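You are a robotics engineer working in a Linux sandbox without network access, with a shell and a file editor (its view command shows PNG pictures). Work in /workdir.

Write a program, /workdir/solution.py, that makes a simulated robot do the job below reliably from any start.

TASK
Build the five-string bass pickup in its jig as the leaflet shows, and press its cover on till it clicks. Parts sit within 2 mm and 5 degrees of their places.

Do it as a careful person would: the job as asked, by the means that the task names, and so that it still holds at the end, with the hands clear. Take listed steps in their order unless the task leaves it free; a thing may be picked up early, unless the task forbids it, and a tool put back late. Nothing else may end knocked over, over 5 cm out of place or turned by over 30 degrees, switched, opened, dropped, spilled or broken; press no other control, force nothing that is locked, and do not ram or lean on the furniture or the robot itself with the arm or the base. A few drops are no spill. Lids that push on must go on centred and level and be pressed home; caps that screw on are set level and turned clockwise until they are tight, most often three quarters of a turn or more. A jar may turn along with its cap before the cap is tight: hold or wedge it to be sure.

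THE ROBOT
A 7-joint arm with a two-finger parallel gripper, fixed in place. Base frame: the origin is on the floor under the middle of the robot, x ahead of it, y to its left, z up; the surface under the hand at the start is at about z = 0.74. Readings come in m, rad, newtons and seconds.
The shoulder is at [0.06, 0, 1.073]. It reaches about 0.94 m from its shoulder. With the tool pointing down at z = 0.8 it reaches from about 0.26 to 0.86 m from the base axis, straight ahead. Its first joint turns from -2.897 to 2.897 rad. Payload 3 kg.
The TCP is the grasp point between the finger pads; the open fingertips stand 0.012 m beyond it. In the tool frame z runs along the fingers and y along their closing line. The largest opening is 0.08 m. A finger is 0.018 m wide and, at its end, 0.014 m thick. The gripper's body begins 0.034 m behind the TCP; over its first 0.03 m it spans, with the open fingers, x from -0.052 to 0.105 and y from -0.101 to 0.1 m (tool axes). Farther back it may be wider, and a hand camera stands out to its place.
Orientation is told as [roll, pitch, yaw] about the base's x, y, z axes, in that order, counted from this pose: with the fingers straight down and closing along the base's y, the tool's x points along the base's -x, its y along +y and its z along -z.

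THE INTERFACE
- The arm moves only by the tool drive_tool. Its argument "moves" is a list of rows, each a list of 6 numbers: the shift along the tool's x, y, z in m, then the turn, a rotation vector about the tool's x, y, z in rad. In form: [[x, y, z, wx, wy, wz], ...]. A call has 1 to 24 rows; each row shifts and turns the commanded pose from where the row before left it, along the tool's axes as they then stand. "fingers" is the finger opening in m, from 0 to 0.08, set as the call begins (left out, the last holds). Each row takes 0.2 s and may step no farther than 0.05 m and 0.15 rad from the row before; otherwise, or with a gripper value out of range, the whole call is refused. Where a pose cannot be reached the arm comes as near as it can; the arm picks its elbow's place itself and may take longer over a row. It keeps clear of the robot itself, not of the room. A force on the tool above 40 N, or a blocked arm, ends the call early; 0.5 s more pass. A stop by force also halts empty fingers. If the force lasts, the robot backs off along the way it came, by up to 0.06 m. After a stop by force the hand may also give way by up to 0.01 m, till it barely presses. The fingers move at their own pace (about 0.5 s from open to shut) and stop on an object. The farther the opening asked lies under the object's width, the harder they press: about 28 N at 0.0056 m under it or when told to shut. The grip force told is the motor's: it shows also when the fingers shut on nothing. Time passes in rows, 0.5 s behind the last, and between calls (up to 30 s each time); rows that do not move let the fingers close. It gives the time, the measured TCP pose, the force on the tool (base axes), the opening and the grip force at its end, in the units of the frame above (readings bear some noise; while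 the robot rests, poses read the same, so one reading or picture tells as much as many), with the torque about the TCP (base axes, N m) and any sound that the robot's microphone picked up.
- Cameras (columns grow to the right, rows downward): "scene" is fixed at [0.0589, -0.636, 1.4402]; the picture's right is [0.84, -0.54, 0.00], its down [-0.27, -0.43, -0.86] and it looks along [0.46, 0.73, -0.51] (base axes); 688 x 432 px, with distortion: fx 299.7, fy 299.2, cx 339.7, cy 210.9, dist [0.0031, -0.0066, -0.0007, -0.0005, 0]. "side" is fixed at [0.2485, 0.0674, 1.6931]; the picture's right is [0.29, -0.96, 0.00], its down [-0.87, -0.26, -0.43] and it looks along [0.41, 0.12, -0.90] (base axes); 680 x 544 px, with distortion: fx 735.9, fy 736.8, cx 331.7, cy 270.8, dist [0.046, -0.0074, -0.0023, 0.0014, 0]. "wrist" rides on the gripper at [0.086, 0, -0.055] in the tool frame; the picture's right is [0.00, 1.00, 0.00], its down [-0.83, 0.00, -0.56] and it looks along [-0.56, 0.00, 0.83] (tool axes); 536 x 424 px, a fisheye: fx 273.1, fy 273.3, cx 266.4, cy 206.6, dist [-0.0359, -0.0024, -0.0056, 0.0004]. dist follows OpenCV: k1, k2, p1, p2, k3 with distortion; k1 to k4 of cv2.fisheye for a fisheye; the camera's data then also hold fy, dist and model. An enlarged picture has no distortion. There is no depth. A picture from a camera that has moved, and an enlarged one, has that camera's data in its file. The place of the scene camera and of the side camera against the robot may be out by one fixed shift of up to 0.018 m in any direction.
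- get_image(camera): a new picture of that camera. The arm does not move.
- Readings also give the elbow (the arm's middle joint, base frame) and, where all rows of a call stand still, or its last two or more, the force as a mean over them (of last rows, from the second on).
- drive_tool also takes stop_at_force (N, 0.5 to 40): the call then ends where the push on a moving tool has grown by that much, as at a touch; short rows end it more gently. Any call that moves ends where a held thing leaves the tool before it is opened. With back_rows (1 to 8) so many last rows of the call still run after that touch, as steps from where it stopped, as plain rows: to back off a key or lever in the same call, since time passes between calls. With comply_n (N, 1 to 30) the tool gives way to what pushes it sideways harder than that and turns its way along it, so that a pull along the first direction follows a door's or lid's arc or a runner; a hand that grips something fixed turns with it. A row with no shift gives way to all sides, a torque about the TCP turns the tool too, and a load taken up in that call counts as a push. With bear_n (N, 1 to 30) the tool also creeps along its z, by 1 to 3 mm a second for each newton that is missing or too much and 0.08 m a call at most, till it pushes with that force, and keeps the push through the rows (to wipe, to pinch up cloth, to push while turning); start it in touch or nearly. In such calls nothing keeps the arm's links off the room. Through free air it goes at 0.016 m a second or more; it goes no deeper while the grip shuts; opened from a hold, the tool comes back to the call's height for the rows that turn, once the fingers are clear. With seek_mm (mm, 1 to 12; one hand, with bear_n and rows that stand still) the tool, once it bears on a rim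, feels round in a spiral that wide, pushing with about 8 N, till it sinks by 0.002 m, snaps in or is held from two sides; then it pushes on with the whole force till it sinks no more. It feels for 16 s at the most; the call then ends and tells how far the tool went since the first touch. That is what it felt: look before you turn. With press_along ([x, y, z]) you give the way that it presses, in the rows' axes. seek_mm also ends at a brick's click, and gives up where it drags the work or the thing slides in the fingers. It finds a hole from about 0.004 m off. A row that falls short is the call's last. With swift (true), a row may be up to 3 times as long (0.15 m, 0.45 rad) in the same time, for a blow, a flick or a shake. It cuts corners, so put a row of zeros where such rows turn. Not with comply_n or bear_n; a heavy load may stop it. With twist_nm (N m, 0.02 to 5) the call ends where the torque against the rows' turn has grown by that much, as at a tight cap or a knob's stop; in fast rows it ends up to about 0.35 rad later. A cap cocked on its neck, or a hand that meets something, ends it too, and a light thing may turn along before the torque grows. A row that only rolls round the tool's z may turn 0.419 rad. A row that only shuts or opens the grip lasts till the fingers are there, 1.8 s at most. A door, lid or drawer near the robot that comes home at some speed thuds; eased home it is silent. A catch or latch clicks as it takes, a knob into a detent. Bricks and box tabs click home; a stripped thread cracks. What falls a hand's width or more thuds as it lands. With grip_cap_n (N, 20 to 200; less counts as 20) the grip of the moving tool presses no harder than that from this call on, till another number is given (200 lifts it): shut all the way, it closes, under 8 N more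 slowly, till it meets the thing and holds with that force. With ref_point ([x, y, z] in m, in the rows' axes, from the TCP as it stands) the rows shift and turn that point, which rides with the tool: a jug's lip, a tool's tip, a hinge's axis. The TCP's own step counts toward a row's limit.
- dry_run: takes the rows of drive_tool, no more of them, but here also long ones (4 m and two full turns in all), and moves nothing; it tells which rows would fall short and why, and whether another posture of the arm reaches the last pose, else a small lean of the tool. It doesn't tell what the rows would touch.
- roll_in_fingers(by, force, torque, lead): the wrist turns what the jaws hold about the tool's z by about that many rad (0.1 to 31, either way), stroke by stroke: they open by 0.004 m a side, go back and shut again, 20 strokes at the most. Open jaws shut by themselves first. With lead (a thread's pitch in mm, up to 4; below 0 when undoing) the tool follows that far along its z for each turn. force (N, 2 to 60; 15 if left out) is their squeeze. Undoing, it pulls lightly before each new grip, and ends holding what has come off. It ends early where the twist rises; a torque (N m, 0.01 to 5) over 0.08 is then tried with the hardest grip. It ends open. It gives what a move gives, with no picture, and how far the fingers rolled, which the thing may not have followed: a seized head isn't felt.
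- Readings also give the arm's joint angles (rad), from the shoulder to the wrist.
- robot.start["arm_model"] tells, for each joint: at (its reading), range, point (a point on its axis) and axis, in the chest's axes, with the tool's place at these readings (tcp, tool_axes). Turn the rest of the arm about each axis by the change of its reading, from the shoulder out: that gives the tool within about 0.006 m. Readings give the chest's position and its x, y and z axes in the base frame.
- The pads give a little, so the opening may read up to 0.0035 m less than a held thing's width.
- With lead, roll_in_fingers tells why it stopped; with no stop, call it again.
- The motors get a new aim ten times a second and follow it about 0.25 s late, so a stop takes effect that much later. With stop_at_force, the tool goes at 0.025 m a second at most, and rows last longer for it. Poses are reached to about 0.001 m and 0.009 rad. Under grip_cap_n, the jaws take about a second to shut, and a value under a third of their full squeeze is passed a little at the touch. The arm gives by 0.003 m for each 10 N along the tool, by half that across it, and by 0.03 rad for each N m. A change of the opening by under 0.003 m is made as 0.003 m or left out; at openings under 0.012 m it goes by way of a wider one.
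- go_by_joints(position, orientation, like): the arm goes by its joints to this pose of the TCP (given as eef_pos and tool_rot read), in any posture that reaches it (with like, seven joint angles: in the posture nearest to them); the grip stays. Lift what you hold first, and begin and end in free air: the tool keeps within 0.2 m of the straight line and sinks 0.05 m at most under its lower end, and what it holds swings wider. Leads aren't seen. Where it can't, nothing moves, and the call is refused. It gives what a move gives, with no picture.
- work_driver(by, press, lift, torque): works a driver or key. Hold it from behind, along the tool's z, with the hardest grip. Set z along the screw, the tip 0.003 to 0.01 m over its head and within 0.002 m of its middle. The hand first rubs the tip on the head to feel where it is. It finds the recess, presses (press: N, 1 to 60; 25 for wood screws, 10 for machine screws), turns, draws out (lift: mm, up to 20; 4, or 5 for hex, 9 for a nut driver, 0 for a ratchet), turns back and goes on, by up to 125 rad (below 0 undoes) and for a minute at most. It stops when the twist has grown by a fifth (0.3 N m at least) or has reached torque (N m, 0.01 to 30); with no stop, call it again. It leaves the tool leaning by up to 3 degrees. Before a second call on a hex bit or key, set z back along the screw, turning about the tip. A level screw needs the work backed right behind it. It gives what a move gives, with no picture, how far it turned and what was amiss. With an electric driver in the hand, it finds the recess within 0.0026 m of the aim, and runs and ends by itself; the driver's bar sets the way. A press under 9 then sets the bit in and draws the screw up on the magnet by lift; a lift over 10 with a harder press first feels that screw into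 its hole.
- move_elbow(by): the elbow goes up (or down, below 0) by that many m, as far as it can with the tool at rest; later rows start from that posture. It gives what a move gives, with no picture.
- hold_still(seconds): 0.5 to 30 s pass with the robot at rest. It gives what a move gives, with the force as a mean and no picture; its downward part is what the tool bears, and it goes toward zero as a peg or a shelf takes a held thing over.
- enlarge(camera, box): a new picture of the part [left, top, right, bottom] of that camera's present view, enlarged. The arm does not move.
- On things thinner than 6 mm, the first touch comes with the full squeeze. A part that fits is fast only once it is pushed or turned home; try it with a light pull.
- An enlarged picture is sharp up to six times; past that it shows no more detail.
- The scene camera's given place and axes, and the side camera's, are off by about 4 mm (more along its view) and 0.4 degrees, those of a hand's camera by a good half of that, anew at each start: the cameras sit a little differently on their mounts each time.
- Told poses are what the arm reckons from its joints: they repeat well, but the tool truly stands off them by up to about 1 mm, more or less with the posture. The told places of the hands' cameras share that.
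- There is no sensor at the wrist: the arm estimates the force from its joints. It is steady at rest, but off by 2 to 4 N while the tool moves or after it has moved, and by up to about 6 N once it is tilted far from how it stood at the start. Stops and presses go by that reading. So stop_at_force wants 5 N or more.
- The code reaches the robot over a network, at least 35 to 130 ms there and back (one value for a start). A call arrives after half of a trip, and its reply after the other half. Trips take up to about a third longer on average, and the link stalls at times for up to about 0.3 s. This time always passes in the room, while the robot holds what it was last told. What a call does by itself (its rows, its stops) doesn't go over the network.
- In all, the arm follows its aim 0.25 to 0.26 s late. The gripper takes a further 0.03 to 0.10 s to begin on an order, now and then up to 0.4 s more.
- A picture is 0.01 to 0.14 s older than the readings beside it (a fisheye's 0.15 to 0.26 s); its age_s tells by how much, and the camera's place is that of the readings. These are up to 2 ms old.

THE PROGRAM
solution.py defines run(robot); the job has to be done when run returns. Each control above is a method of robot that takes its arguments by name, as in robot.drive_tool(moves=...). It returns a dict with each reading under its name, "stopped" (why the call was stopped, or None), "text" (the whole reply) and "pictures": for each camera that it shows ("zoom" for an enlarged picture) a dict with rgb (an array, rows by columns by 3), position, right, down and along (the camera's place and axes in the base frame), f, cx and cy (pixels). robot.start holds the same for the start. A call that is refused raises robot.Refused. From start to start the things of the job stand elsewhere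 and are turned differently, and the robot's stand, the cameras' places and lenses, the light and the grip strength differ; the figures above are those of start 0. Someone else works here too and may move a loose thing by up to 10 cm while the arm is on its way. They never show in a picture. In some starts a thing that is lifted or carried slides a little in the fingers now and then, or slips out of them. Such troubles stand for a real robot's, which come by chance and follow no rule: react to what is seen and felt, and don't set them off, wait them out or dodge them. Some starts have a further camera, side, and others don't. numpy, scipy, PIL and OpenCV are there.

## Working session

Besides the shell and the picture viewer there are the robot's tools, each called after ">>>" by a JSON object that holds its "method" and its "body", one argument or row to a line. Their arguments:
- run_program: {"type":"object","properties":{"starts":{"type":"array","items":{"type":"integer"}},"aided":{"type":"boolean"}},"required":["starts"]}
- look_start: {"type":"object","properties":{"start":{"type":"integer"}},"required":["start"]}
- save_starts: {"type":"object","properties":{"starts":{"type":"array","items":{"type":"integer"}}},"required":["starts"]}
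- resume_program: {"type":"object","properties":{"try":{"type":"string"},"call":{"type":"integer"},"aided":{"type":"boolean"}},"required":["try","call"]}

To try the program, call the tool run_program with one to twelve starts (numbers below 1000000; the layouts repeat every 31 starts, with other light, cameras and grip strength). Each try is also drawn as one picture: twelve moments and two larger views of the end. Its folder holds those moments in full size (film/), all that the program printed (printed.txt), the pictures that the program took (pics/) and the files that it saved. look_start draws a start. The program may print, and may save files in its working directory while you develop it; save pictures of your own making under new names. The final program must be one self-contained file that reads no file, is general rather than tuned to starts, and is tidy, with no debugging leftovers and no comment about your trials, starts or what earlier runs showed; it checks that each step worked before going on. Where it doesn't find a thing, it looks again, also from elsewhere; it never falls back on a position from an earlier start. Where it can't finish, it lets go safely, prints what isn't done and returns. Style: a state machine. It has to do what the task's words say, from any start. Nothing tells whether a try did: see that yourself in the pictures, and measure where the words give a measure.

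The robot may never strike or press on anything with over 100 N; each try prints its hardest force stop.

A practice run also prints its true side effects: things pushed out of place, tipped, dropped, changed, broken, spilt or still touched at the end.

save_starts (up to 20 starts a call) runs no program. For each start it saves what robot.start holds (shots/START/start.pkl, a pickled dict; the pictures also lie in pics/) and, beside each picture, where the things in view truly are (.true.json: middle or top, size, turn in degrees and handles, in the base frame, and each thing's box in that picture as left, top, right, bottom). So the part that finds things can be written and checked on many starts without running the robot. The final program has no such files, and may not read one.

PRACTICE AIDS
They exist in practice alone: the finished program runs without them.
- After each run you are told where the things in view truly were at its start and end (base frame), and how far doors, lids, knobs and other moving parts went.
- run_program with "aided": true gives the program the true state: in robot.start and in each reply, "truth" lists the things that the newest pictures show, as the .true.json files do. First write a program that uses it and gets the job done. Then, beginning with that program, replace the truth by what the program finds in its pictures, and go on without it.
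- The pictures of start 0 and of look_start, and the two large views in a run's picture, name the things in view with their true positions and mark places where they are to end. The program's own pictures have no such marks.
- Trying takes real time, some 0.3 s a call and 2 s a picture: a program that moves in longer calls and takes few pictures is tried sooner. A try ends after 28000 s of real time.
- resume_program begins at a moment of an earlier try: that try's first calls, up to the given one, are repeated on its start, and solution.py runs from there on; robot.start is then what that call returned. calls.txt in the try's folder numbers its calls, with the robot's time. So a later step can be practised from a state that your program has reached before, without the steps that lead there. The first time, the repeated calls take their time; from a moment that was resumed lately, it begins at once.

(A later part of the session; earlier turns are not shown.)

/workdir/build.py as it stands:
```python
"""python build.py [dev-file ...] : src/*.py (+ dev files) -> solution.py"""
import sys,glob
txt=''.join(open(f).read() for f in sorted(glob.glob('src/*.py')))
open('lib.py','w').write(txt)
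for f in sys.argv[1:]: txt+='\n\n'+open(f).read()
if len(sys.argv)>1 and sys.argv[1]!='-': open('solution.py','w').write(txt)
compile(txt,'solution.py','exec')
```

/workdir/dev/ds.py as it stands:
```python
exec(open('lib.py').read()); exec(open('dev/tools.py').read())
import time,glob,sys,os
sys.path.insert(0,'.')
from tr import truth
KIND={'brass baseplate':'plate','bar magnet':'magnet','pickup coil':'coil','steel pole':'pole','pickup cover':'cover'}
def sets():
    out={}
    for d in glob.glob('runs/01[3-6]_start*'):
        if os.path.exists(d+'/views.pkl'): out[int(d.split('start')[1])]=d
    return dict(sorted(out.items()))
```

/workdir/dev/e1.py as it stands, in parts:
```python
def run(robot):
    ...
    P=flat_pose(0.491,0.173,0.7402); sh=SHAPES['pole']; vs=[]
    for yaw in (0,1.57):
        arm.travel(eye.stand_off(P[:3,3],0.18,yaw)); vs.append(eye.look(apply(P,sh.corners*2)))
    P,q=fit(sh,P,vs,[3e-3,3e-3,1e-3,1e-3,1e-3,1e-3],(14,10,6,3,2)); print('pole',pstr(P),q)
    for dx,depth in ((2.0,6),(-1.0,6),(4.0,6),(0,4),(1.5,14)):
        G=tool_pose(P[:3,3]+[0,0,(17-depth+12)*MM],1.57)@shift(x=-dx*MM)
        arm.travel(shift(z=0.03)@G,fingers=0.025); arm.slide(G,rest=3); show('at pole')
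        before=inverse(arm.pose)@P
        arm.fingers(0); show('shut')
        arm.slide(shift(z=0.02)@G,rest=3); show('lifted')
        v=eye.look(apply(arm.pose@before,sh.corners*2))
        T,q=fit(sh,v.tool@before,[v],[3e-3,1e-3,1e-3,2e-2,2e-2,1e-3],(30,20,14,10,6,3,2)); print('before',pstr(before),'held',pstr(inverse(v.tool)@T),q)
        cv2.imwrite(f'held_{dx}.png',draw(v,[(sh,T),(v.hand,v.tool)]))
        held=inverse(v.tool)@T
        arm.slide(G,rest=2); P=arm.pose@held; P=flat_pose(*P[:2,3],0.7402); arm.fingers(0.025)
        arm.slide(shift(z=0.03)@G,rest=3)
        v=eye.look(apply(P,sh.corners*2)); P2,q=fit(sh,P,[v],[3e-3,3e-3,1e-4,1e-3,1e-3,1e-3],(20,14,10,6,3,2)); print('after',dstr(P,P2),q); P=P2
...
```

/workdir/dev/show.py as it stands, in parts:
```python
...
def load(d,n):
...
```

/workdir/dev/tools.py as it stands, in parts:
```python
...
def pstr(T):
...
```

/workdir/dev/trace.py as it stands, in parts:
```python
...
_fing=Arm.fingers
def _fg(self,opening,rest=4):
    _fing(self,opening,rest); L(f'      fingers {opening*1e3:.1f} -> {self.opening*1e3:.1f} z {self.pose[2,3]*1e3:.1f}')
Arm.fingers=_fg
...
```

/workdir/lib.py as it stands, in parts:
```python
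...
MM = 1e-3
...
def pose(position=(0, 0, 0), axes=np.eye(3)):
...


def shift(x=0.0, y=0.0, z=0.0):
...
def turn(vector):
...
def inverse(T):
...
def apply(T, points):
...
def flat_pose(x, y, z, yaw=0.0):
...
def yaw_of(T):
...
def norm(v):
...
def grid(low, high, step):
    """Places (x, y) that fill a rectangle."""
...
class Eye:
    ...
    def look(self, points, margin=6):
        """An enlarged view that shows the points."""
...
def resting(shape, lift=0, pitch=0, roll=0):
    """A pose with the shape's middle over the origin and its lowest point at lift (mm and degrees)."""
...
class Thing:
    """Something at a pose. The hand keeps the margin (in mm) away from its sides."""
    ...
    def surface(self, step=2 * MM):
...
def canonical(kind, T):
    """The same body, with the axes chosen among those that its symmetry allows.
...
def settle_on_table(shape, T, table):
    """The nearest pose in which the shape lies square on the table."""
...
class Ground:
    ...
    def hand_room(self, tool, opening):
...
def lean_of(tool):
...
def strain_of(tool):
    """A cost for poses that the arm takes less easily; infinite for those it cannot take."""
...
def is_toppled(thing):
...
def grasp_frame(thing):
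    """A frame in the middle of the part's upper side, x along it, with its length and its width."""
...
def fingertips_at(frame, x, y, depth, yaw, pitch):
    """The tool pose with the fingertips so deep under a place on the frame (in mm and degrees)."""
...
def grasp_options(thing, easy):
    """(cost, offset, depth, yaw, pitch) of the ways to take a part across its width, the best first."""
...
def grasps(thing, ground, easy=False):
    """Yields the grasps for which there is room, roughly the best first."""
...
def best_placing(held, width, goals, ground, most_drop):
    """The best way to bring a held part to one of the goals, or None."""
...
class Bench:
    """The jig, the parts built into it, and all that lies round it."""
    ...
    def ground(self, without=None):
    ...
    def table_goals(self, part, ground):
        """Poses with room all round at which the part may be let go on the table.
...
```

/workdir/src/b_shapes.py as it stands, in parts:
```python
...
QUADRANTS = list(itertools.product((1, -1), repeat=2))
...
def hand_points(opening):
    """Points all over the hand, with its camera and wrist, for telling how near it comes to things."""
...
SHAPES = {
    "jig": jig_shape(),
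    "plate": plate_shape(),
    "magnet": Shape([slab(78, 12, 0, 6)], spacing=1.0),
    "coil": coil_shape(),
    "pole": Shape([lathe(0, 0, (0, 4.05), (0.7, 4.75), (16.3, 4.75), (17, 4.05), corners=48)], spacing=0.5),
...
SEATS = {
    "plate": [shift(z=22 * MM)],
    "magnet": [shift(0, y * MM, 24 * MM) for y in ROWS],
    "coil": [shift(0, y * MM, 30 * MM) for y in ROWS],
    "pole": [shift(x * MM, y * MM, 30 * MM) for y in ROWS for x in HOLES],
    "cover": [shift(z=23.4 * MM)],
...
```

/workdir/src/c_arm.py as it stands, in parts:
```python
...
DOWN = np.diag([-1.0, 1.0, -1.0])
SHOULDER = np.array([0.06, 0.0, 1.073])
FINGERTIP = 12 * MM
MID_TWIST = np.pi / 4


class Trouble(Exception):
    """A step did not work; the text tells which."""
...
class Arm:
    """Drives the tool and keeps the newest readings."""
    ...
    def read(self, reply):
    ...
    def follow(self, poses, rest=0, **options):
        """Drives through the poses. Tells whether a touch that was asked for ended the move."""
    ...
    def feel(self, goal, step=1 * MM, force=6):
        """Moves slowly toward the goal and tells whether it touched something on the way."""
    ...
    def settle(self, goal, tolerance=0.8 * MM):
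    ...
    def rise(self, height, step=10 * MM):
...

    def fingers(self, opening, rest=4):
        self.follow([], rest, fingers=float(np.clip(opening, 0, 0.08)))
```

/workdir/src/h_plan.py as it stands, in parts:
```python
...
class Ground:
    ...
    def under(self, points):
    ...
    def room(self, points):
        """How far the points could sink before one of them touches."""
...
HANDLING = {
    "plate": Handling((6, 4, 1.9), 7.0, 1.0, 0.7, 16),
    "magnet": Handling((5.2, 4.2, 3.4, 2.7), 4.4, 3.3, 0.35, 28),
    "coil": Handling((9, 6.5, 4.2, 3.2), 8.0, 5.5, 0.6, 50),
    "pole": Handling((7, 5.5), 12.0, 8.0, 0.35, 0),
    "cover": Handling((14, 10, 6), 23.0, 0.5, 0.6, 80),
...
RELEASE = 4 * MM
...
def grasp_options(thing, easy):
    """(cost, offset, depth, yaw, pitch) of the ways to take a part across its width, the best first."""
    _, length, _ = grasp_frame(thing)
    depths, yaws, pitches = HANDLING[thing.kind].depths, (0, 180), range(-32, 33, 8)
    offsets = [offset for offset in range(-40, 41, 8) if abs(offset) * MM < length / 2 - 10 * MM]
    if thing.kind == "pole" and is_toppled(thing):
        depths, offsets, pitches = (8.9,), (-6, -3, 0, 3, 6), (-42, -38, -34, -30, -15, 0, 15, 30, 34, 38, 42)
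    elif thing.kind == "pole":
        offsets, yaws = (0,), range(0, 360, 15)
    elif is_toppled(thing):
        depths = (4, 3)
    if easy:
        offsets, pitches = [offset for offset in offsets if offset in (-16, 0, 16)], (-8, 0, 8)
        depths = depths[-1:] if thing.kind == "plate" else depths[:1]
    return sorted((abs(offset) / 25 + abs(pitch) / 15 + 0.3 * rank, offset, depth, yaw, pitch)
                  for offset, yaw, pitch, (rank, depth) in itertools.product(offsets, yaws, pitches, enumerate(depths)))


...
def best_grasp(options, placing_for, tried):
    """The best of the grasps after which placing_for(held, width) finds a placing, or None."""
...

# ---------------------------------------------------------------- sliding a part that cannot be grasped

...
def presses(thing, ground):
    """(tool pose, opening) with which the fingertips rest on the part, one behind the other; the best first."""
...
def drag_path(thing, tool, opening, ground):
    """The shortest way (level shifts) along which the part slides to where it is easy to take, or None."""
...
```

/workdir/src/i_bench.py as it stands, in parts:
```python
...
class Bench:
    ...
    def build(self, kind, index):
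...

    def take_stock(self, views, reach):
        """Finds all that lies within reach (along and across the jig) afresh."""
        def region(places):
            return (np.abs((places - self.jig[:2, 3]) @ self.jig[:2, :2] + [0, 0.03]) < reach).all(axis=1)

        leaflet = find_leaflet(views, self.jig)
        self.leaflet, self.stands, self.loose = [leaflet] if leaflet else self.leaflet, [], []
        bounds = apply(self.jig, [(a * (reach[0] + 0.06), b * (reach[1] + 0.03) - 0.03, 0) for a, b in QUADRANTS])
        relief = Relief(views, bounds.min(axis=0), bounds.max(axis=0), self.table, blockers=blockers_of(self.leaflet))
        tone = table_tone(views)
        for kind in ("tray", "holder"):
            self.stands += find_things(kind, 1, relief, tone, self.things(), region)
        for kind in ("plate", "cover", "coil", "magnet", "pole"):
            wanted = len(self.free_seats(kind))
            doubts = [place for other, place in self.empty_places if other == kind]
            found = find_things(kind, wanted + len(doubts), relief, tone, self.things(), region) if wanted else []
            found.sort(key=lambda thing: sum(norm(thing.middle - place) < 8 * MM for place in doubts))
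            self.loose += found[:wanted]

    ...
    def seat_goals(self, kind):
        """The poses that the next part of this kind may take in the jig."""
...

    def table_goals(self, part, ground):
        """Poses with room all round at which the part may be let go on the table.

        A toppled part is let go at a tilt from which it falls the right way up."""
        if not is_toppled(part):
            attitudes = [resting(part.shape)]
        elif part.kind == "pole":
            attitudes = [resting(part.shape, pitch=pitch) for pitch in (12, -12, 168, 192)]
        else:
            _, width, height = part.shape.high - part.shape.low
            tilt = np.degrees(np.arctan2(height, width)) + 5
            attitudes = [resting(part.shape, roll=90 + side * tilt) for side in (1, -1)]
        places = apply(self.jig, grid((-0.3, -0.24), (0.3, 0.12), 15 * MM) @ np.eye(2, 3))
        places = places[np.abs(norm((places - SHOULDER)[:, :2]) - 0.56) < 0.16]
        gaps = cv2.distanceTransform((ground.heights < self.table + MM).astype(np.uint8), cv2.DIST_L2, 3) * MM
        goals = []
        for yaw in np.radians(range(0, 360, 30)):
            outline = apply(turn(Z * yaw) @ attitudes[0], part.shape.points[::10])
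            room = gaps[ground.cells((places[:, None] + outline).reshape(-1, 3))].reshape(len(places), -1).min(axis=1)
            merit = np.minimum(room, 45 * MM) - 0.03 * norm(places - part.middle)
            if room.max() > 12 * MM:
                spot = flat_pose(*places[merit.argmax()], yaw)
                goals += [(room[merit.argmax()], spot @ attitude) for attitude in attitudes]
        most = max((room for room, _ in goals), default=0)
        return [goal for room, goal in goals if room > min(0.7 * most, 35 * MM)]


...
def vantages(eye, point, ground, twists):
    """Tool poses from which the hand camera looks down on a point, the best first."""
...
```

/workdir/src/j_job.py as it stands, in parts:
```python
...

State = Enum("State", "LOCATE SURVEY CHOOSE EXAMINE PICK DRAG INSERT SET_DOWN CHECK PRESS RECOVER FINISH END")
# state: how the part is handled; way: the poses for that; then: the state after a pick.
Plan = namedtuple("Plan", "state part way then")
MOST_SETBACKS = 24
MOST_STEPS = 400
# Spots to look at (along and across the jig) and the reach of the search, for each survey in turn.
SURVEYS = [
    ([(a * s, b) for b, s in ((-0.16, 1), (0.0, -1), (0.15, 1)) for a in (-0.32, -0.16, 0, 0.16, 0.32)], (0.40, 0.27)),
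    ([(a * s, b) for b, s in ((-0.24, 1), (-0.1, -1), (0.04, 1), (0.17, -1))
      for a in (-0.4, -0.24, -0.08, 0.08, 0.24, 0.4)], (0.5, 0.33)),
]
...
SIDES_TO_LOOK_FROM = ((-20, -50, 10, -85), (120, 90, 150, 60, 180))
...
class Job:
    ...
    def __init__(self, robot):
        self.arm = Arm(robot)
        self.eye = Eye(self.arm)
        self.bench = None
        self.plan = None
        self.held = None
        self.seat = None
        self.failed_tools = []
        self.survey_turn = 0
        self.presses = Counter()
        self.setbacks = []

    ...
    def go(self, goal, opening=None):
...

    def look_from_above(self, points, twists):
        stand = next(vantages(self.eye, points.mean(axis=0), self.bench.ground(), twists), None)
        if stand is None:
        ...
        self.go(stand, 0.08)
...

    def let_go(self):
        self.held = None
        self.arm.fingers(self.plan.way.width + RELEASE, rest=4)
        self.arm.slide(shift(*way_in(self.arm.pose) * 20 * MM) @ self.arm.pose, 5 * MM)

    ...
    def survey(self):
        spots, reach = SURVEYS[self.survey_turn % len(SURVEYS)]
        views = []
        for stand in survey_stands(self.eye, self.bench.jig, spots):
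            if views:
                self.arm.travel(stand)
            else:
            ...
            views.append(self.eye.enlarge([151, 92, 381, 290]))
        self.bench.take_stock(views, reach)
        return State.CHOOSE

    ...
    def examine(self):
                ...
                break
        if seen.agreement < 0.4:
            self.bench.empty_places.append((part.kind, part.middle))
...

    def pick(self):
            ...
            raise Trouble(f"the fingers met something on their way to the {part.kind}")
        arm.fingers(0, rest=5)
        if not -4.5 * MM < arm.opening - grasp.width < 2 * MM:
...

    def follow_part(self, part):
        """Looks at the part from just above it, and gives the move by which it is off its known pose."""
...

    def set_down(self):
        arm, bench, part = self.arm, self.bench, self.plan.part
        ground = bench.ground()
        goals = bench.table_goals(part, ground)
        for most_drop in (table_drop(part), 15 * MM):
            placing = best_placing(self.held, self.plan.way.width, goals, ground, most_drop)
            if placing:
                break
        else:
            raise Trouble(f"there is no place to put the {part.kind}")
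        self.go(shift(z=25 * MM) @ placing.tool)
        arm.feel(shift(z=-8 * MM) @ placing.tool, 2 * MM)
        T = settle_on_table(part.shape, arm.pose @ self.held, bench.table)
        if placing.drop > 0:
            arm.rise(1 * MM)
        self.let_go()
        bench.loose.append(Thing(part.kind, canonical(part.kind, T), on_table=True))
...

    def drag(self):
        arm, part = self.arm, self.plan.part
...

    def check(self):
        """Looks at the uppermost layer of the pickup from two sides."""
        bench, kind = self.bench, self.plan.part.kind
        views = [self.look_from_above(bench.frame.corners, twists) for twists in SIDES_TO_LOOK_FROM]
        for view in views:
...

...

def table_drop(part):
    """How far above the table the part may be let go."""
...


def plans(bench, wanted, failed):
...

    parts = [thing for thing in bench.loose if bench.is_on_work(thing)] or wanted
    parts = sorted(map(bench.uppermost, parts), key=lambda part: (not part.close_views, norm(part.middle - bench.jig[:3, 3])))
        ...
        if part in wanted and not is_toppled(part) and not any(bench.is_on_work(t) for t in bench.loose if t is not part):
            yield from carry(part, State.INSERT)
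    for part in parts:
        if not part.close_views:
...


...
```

View /workdir/v/a.png

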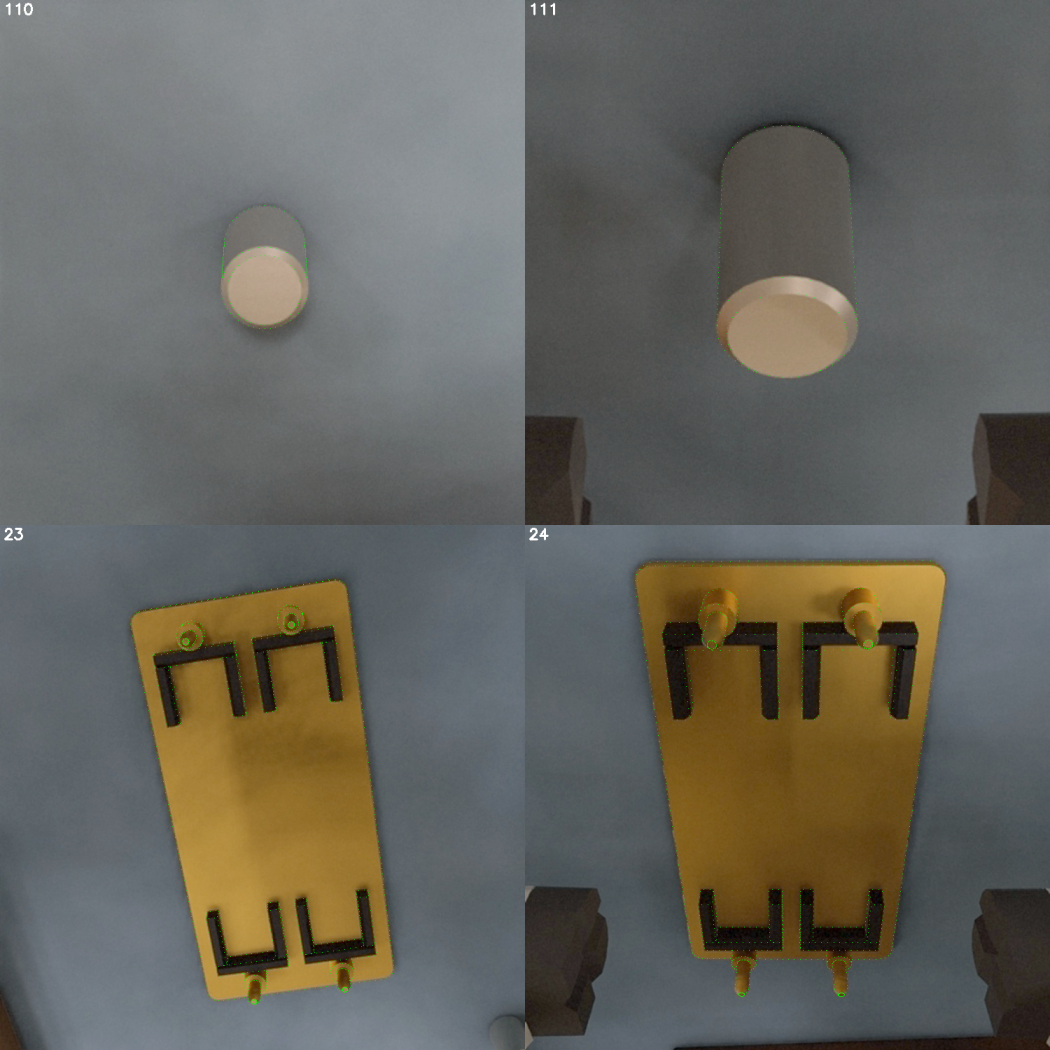

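```bash
cd /workdir && sed -n '54,59p' runs/021_start138/calls.txt; cat > dev/e6.py <<'E'
def run(robot):
    arm=Arm(robot)
    def pr(t): print(t,arm.pose[:3,3]*1e3,arm.reply['wrist_force'],round(arm.opening*1e3,1),arm.reply['finger_force'],(arm.reply['stopped'] or '')[:50],arm.reply['clock'])
    pr('start')
    for name,opt in (('plain',{}),('plain',{}),('cap30',dict(grip_cap_n=30)),('cap30',{}),('cap200',dict(grip_cap_n=200))):
        w=arm.opening if name=='plain' and 'w' not in dir() else w
        arm.read(robot.drive_tool(moves=[[0]*6]*8,fingers=0.0,**opt)); pr(name)
        arm.read(robot.drive_tool(moves=[[0]*6]*5,fingers=w)); pr(' open')
E
python build.py dev/tools.py dev/e6.py
```

```text
54 101.1 s drive_tool
55 102.8 s drive_tool
56 102.9 s enlarge
57 107.3 s drive_tool
58 108.2 s drive_tool
59 109.6 s drive_tool
```

>>> {"method": "resume_program", "body": {
  "try": "021_start136",
  "call": 380
}}

```text
start 136: the program ran to its end; ended at 698 s after 10 calls; force stops 1, the hardest at 40 N; side effects: pole piece is still touched; picture: runs/022_start136/film.png
truly, at the start (base frame, m): brass baseplate middle [0.371, 0.569, 0.763], turned -45.0 degrees; bar magnet middle [0.554, 0.699, 0.743], turned 141.0 degrees; pickup coil middle [0.446, 0.484, 0.76], turned -124.0 degrees; bar magnet middle [0.579, 0.542, 0.743], turned 124.0 degrees; pickup coil middle [0.346, 0.68, 0.746], turned -138.0 degrees; steel pole middle [0.624, 0.188, 0.748], turned 116.0 degrees; steel pole middle [0.308, 0.4, 0.748], turned -153.0 degrees; steel pole middle [0.578, 0.592, 0.748], turned -46.0 degrees; steel pole middle [0.334, 0.46, 0.748], turned 146.0 degrees; steel pole middle [0.517, 0.248, 0.748], turned -151.0 degrees; steel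 pole middle [0.495, 0.564, 0.748], turned 133.0 degrees; steel pole middle [0.644, 0.413, 0.748], turned -132.0 degrees; steel pole middle [0.448, 0.405, 0.748], turned -41.0 degrees; steel pole middle [0.571, 0.385, 0.748], turned -99.0 degrees; steel pole middle [0.672, 0.51, 0.748], turned 131.0 degrees; pickup cover middle [0.532, 0.18, 0.75], turned -127.0 degrees
truly, at the end (base frame, m): brass baseplate middle [0.522, 0.465, 0.77], turned -45.0 degrees; bar magnet middle [0.515, 0.457, 0.767], turned 135.0 degrees; pickup coil middle [0.53, 0.474, 0.776], turned -45.0 degrees; bar magnet middle [0.531, 0.474, 0.767], turned 135.0 degrees; pickup coil middle [0.514, 0.457, 0.776], turned -45.0 degrees; steel pole middle [0.624, 0.188, 0.748], turned 116.0 degrees; steel pole middle [0.308, 0.4, 0.748], turned -153.0 degrees; steel pole middle [0.578, 0.592, 0.748], turned -46.0 degrees; steel pole middle [0.334, 0.46, 0.748], turned 146.0 degrees; steel pole middle [0.517, 0.248, 0.748], turned -151.0 degrees; steel pole middle [0.495, 0.564, 0.748], turned 133.0 degrees; steel pole middle [0.644, 0.413, 0.748], turned -132.0 degrees; steel pole middle [0.448, 0.405, 0.749], turned -39.0 degrees; steel pole middle [0.506, 0.499, 0.778], turned -127.0 degrees; steel pole middle [0.672, 0.51, 0.748], turned 131.0 degrees; pickup cover middle [0.532, 0.18, 0.75], turned -127.0 degrees
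start [447.9 406.1 764.8] [-1.0, -0.4, 2.2] 8.2 40.1 stopped in row 1: the force on the tool passed its 676.5
plain [448.  406.1 764.8] [-0.6, 0.1, 1.6] 8.2 40.2  678.6
 open [447.8 405.9 763.5] [1.1, 0.6, -1.0] 8.2 25.6  680.6
plain [447.8 406.  763.5] [1.1, 0.6, -0.9] 8.2 24.4  682.8
 open [447.8 405.9 763.5] [1.1, 0.5, -1.0] 8.6 25.0  684.8
cap30 [447.8 406.  763.5] [1.2, 0.6, -0.9] 8.2 30.1  687.0
 open [447.8 406.  763.5] [1.1, 0.6, -1.0] 8.2 23.8  689.0
cap30 [447.8 406.  763.5] [1.1, 0.5, -0.9] 8.2 30.0  691.1
 open [447.8 406.  763.5] [1.1, 0.5, -0.9] 8.2 24.8  693.2
cap200 [447.8 406.  763.5] [1.2, 0.5, -0.8] 8.2 39.6  695.5
 open [447.8 405.9 763.5] [1.2, 0.5, -0.9] 9.4 1.7  697.6
```

```bash
cd /workdir && cat > dev/t_lie.py <<'E'
exec(open('dev/ds.py').read())
s=9
K=[Thing(k,canonical(k,T),margin=6 if k=='leaflet' else 2) for k,T in _pk.load(open(f'v/known{s}.pkl','rb'))]
b=Bench(K[0].T); b.leaflet=K[1:2]; b.stands=K[2:4]
for yaw in (0,45,90,135):
    t=Thing('pole',canonical('pole',flat_pose(0.407,0.387,b.table,np.radians(yaw))@resting(SHAPES['pole'],pitch=90)),on_table=True)
    g=b.ground(); G=list(grasps(t,g)); goals=b.table_goals(t,g)
    print(yaw,len(G),len(goals),is_toppled(t))
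    fr,_,w=grasp_frame(t)
    print('  ',[(o[4],round(g.hand_room(fingertips_at(fr,o[1],0,*o[2:]),w)*1e3,1),round(strain_of(fingertips_at(fr,o[1],0,*o[2:])),1)) for o in grasp_options(t,False) if o[1]==0 and o[3]==0])
    for gr in G[:200]:
        p=best_placing(gr.held,gr.width,goals,g,0.015)
        if p: print('   ',pstr(gr.held),round(np.degrees(lean_of(gr.tool))),round(np.degrees(lean_of(p.tool))),round(p.drop*1e3,1))
    break
for pitch in range(-50,51,10):
    T=fingertips_at(flat_pose(0.55,0,b.table+0.0095),0,0,8.9,0,pitch); P=apply(T,hand_points(0.01)); i=P[:,2].argmin(); print(pitch,round((P[i,2]-b.table)*1e3,1),hand_points(0.01)[i]*1e3)
E
python build.py; python dev/t_lie.py
```

```text
0 50 48 True
   [(0, np.float64(0.6), np.float64(0.5)), (-15, np.float64(0.6), np.float64(1.2)), (15, np.float64(0.6), np.float64(1.2)), (-30, np.float64(-18.4), np.float64(2.0)), (30, np.float64(0.6), np.float64(2.0)), (-34, np.float64(-26.2), np.float64(2.2)), (34, np.float64(0.6), np.float64(2.2)), (-38, np.float64(-33.8), np.float64(2.4)), (38, np.float64(0.6), np.float64(2.4)), (-42, np.float64(-39.1), np.float64(2.7)), (42, np.float64(0.6), np.float64(2.7))]
    [-6.45  0.    6.46] rot [ 0. 48.  0.] 42 36 13.1
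    [-4.22  0.    8.47] rot [ 0. 48.  0.] 42 36 10.1
    [-1.99  0.   10.48] rot [ 0. 48.  0.] 42 36 7.2
-50 -43.5 [106.  -14.4 -38. ]
-40 -25.1 [106.  -14.4 -38. ]
-30 -5.8 [106.  -14.4 -38. ]
-20 0.6 [ 6.5   6.23 12.  ]
-10 0.6 [ 6.5   6.23 12.  ]
0 0.6 [ 5.2 19.8 12. ]
10 0.6 [-6.5  18.57 12.  ]
20 0.6 [-6.5  18.57 12.  ]
30 0.6 [-6.5  18.57 12.  ]
40 0.6 [-6.5  18.57 12.  ]
50 -4.7 [-52.    26.67 -34.  ]
```

```bash
cd /workdir && python - <<'E'
p='src/c_arm.py'; s=open(p).read()
old=s[s.index("    def fingers(self"):]
s=s.replace(old,'''    def fingers(self, opening):
        """Sets the opening. A jolt at the first touch may stop the order, which is then given again."""
        for _ in range(3):
            self.read(self.robot.drive_tool(moves=[[0] * 6] * 3, fingers=float(min(opening, 0.08)), grip_cap_n=GRIP))
            if not self.reply["stopped"]:
                break
''')
s=s.replace("MID_TWIST = np.pi / 4\n","MID_TWIST = np.pi / 4\nGRIP = 28\n")
open(p,'w').write(s)

p='src/h_plan.py'; s=open(p).read()
s=s.replace("(-42, -38, -34, -30, -15, 0, 15, 30, 34, 38, 42)","(-15, 0, 15, 41, 45)")
s=s.replace("        depths = (4, 3)\n","        depths = (9, 6, 4)\n")
s+='''

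def tipping_path(thing, ground):
    """For a part on its side: (tool poses, opening) with which the sloping fingertips bear on an upper
    edge and roll the part over the edge below it. None if there is no room."""
    _, height, thickness = thing.shape.high - thing.shape.low
    opening, found = 20 * MM, []
    for side, facing, slope in itertools.product((0, np.pi), (0, np.pi), np.radians((24, 16))):
        pivot = flat_pose(*thing.middle[:2], ground.table, yaw_of(thing.T) + side) @ shift(y=thickness / 2)
        fingers = turn(-X * slope) @ turn(Z * (np.pi / 2 + facing)) @ pose(axes=DOWN) @ shift(z=-FINGERTIP)
        tools = [pivot @ shift(0, height * np.sin(angle), height * np.cos(angle)) @ fingers
                 for angle in np.radians(range(0, 49, 4))]
        landing = apply(pivot, grid((-0.052, 0), (0.052, height + 4 * MM), 2 * MM) @ np.eye(2, 3))
        if ground.under(landing).max() < ground.table + MM and all(ground.hand_room(T, opening) > MM for T in tools):
            found.append((max(map(strain_of, tools)) - 10 * slope, tools))
    cost, tools = min(found, key=lambda way: way[0], default=(np.inf, None))
    return (tools, opening) if cost < np.inf else None
'''
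s=s.replace("# ---------------------------------------------------------------- sliding a part that cannot be grasped","# ---------------------------------------------------------------- sliding and tipping a part")
open(p,'w').write(s)

p='src/i_bench.py'; s=open(p).read()
old=s[s.index('    def table_goals'):s.index('        places = apply(self.jig, grid((-0.3')]
s=s.replace(old,'''    def table_goals(self, part, ground, attitudes):
        """Poses, in these attitudes, at which the part has room all round it on the table."""
''')
s=s.replace('''    def take_stock(self, views, reach):
        """Finds all that lies within reach (along and across the jig) afresh."""
        def region(places):
            return (np.abs((places - self.jig[:2, 3]) @ self.jig[:2, :2] + [0, 0.03]) < reach).all(axis=1)
''','''    def take_stock(self, views, along, before):
        """Finds afresh all that lies up to so far along the jig and before it."""
        def region(places):
            x, y = ((places - self.jig[:2, 3]) @ self.jig[:2, :2]).T
            return (np.abs(x) < along) & (-before < y) & (y < 0.24) & (norm(places - SHOULDER[:2]) < 0.92)
''')
s=s.replace("[(a * (reach[0] + 0.06), b * (reach[1] + 0.03) - 0.03, 0) for a, b in QUADRANTS]","[(x, y, 0) for x in (-along - 0.06, along + 0.06) for y in (-before - 0.03, 0.27)]")
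open(p,'w').write(s)

p='src/j_job.py'; s=open(p).read()
s=s.replace(" DRAG INSERT"," DRAG TIP INSERT")
s=s.replace("(0.40, 0.27)),","(0.40, 0.30)),").replace("(0.5, 0.33)),","(0.5, 0.38)),").replace("take_stock(views, reach)","take_stock(views, *reach)")
s=s.replace("self.arm.fingers(self.plan.way.width + RELEASE, rest=4)","self.arm.fingers(self.plan.way.width + RELEASE)").replace("arm.fingers(0, rest=5)","arm.fingers(0)")
old=s[s.index("    def look_from_above"):s.index("    def let_go")]
s=s.replace(old,'''    def views_from_above(self, points):
        """Yields views of the points from two sides, as far as the arm can get there."""
        for twists in SIDES_TO_LOOK_FROM:
            stand = next(vantages(self.eye, points.mean(axis=0), self.bench.ground(), twists), None)
            if stand is not None:
                self.go(stand, 0.08)
                yield self.eye.look(points, 14)

''')
s=s.replace('''        views = []
        for twists in SIDES_TO_LOOK_FROM:
            views.append(self.look_from_above(part.corners, twists))
''','''        views, seen = [], None
        for view in self.views_from_above(part.corners):
            views.append(view)
''')
s=s.replace("        if seen.agreement < 0.4:","        if seen is None or seen.agreement < 0.4:")
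s=s.replace("views = [self.look_from_above(bench.frame.corners, twists) for twists in SIDES_TO_LOOK_FROM]","views = list(self.views_from_above(bench.frame.corners))")
old=s[s.index("    def set_down"):s.index("    def drag(")]
s=s.replace(old,'''    def set_down(self):
        arm, bench, part = self.arm, self.bench, self.plan.part
        ground = bench.ground()
        placings = (best_placing(self.held, self.plan.way.width, bench.table_goals(part, ground, attitudes), ground, drop)
                    for drop in (TABLE_DROP, 15 * MM) for attitudes in ways_to_rest(part))
        placing = next(filter(None, placings), None)
        if placing is None:
            raise Trouble(f"there is no place to put the {part.kind}")
        self.go(shift(z=25 * MM) @ placing.tool)
        arm.feel(shift(z=-8 * MM) @ placing.tool, 2 * MM)
        T = settle_on_table(part.shape, arm.pose @ self.held, bench.table)
        self.let_go()
        bench.loose.append(Thing(part.kind, canonical(part.kind, T), on_table=True))
        return State.CHOOSE

''')
s=s.replace('''    def check(self):''','''    def tip(self):
        arm, part = self.arm, self.plan.part
        tools, opening = self.plan.way
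        self.go(shift(z=18 * MM) @ tools[0], opening)
        move = self.follow_part(part)
        arm.settle(shift(z=18 * MM) @ move @ tools[0])
        if not arm.feel(shift(z=-5 * MM) @ move @ tools[0]):
            raise Trouble(f"the {part.kind} was not felt")
        move = shift(z=-1.5 * MM) @ arm.pose @ inverse(tools[0])
        arm.follow([move @ tool for tool in tools], rest=1)
        arm.rise(20 * MM)
        return State.SURVEY

    def check(self):''')
s=s.replace('''        self.held = None
        return State.SURVEY
''','''        self.held = None
        self.arm.fingers(self.arm.opening + RELEASE)
        return State.SURVEY
''')
old=s[s.index("def table_drop(part)"):s.index("    parts = [thing for thing in bench.loose if bench.is_on_work")]
s=s.replace(old,'''def ways_to_rest(part):
    """Sets of attitudes in which the part may be put on the table, the most useful first.

    A lying pole is best let go at a tilt from which it settles upright."""
    if not is_toppled(part):
        return [[resting(part.shape)]]
    if part.kind != "pole":
        return [[resting(part.shape, roll=90)]]
    standing = [[resting(part.shape, pitch=end + side * tilt) for end in (0, 180) for side in (1, -1)] for tilt in (13, 17)]
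    return standing + [[resting(part.shape, pitch=pitch) for pitch in (90, -90)]]


def plans(bench, wanted, failed):
    """Yields ways to get on with one of the wanted parts, the most direct first."""
    def carry(part, ground, goals, drop, then):
        grasp = best_grasp(grasps(part, ground), lambda held, width: best_placing(held, width, goals, ground, drop), failed)
        if grasp:
            yield Plan(State.PICK, part, grasp, then)

    def aside(part):
        ground = bench.ground(without=part)
        way = is_toppled(part) and part.on_table and part.kind != "pole" and tipping_path(part, ground)
        if way:
            yield Plan(State.TIP, part, way, None)
        for attitudes in ways_to_rest(part):
            yield from carry(part, ground, bench.table_goals(part, ground, attitudes), TABLE_DROP, State.SET_DOWN)
        for tool, opening in presses(part, ground)[:6] if part.kind != "pole" else ():
            path = drag_path(part, tool, opening, ground)
            if path is not None:
                yield Plan(State.DRAG, part, (tool, opening, path), None)

''')
s=s.replace('''            yield from carry(part, State.INSERT)
''','''            drop = HANDLING[part.kind].drop * MM
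            yield from carry(part, bench.ground(without=part), bench.seat_goals(part.kind), drop, State.INSERT)
''')
s=s.replace("MOST_STEPS = 400\n","MOST_STEPS = 400\nTABLE_DROP = 1.5 * MM\n")
open(p,'w').write(s)
p='dev/trace.py'; s=open(p).read()
s=s.replace('''def _fg(self,opening,rest=4):
    _fing(self,opening,rest);''','''def _fg(self,opening):
    _fing(self,opening);''').replace("z {self.pose[2,3]*1e3:.1f}')","z {self.pose[2,3]*1e3:.1f} grip {self.reply[\"finger_force\"]}')")
s+="MOST_STEPS=190\n"
open(p,'w').write(s)
E
cat > dev/t_lie.py <<'E'
exec(open('dev/ds.py').read())
rng=np.random.default_rng(1); res=Counter()
for s in range(0,31,2):
    K=[Thing(k,canonical(k,T),margin=6 if k=='leaflet' else 2) for k,T in _pk.load(open(f'v/known{s}.pkl','rb'))]
    for rep in range(4):
        b=Bench(K[0].T); b.leaflet=K[1:2]; b.stands=K[2:4]; poles=[t for t in K if t.kind=='pole']; b.loose=[t for t in K if t.kind=='cover']
        for k in ('plate','magnet','coil'):
            for i in range(len(SEATS[k])): b.build(k,i)
        for tr in range(50):
            p=poles[rng.integers(len(poles))].middle+rng.normal(size=3)*0.015
            t=Thing('pole',canonical('pole',flat_pose(*p[:2],b.table,rng.uniform(0,6.3))@resting(SHAPES['pole'],pitch=90)),on_table=True)
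            if b.ground().room(t.surface())>0.005: break
        b.loose.append(t); o=''; t0=time.time()
        for it in range(5):
            for q in b.loose: q.close_views=[1]
            p=next(plans(b,[t],[]),None)
            if p is None: o+=f' NOPLAN@{apply(inverse(b.jig),t.middle)[:2]*1e3} r{norm((t.middle-SHOULDER)[:2]):.2f}'; break
            if p.state is not State.PICK: o+=' '+p.state.name; break
            if p.then is State.INSERT: o+=' insert'; break
            q=p.part; b.loose.remove(q); G=b.ground(); g=p.way
            pl=next(filter(None,(best_placing(g.held,g.width,b.table_goals(q,G,a),G,TABLE_DROP) for a in ways_to_rest(q))))
            n=Thing(q.kind,canonical(q.kind,settle_on_table(q.shape,pl.goal,b.table)),on_table=True); b.loose.append(n)
            o+=f' {q.kind}:'+('lie' if is_toppled(n) else f'stand{np.degrees(np.arccos(abs(pl.goal[2,2]))):.0f}')
            if q is t: t=n
        res[o]+=1
        if time.time()-t0>8: print('slow',s,o,time.time()-t0)
for k,v in res.most_common(): print(v,k)
E
python build.py dev/tools.py dev/trace.py; python dev/t_lie.py
```

```text
29  pole:lie pole:lie pole:lie pole:lie pole:lie
24  pole:stand13 insert
3  pole:stand17 insert
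1  NOPLAN@[319.72  73.95] r0.87
1  NOPLAN@[107.55 -24.49] r0.64
1  NOPLAN@[159.78 129.92] r0.85
1  NOPLAN@[201.36 111.43] r0.83
1  NOPLAN@[227.18 118.89] r0.85
1  pole:lie pole:stand17 insert
1  NOPLAN@[-88.19 -40.41] r0.62
1  NOPLAN@[102.4 195.8] r0.80
```

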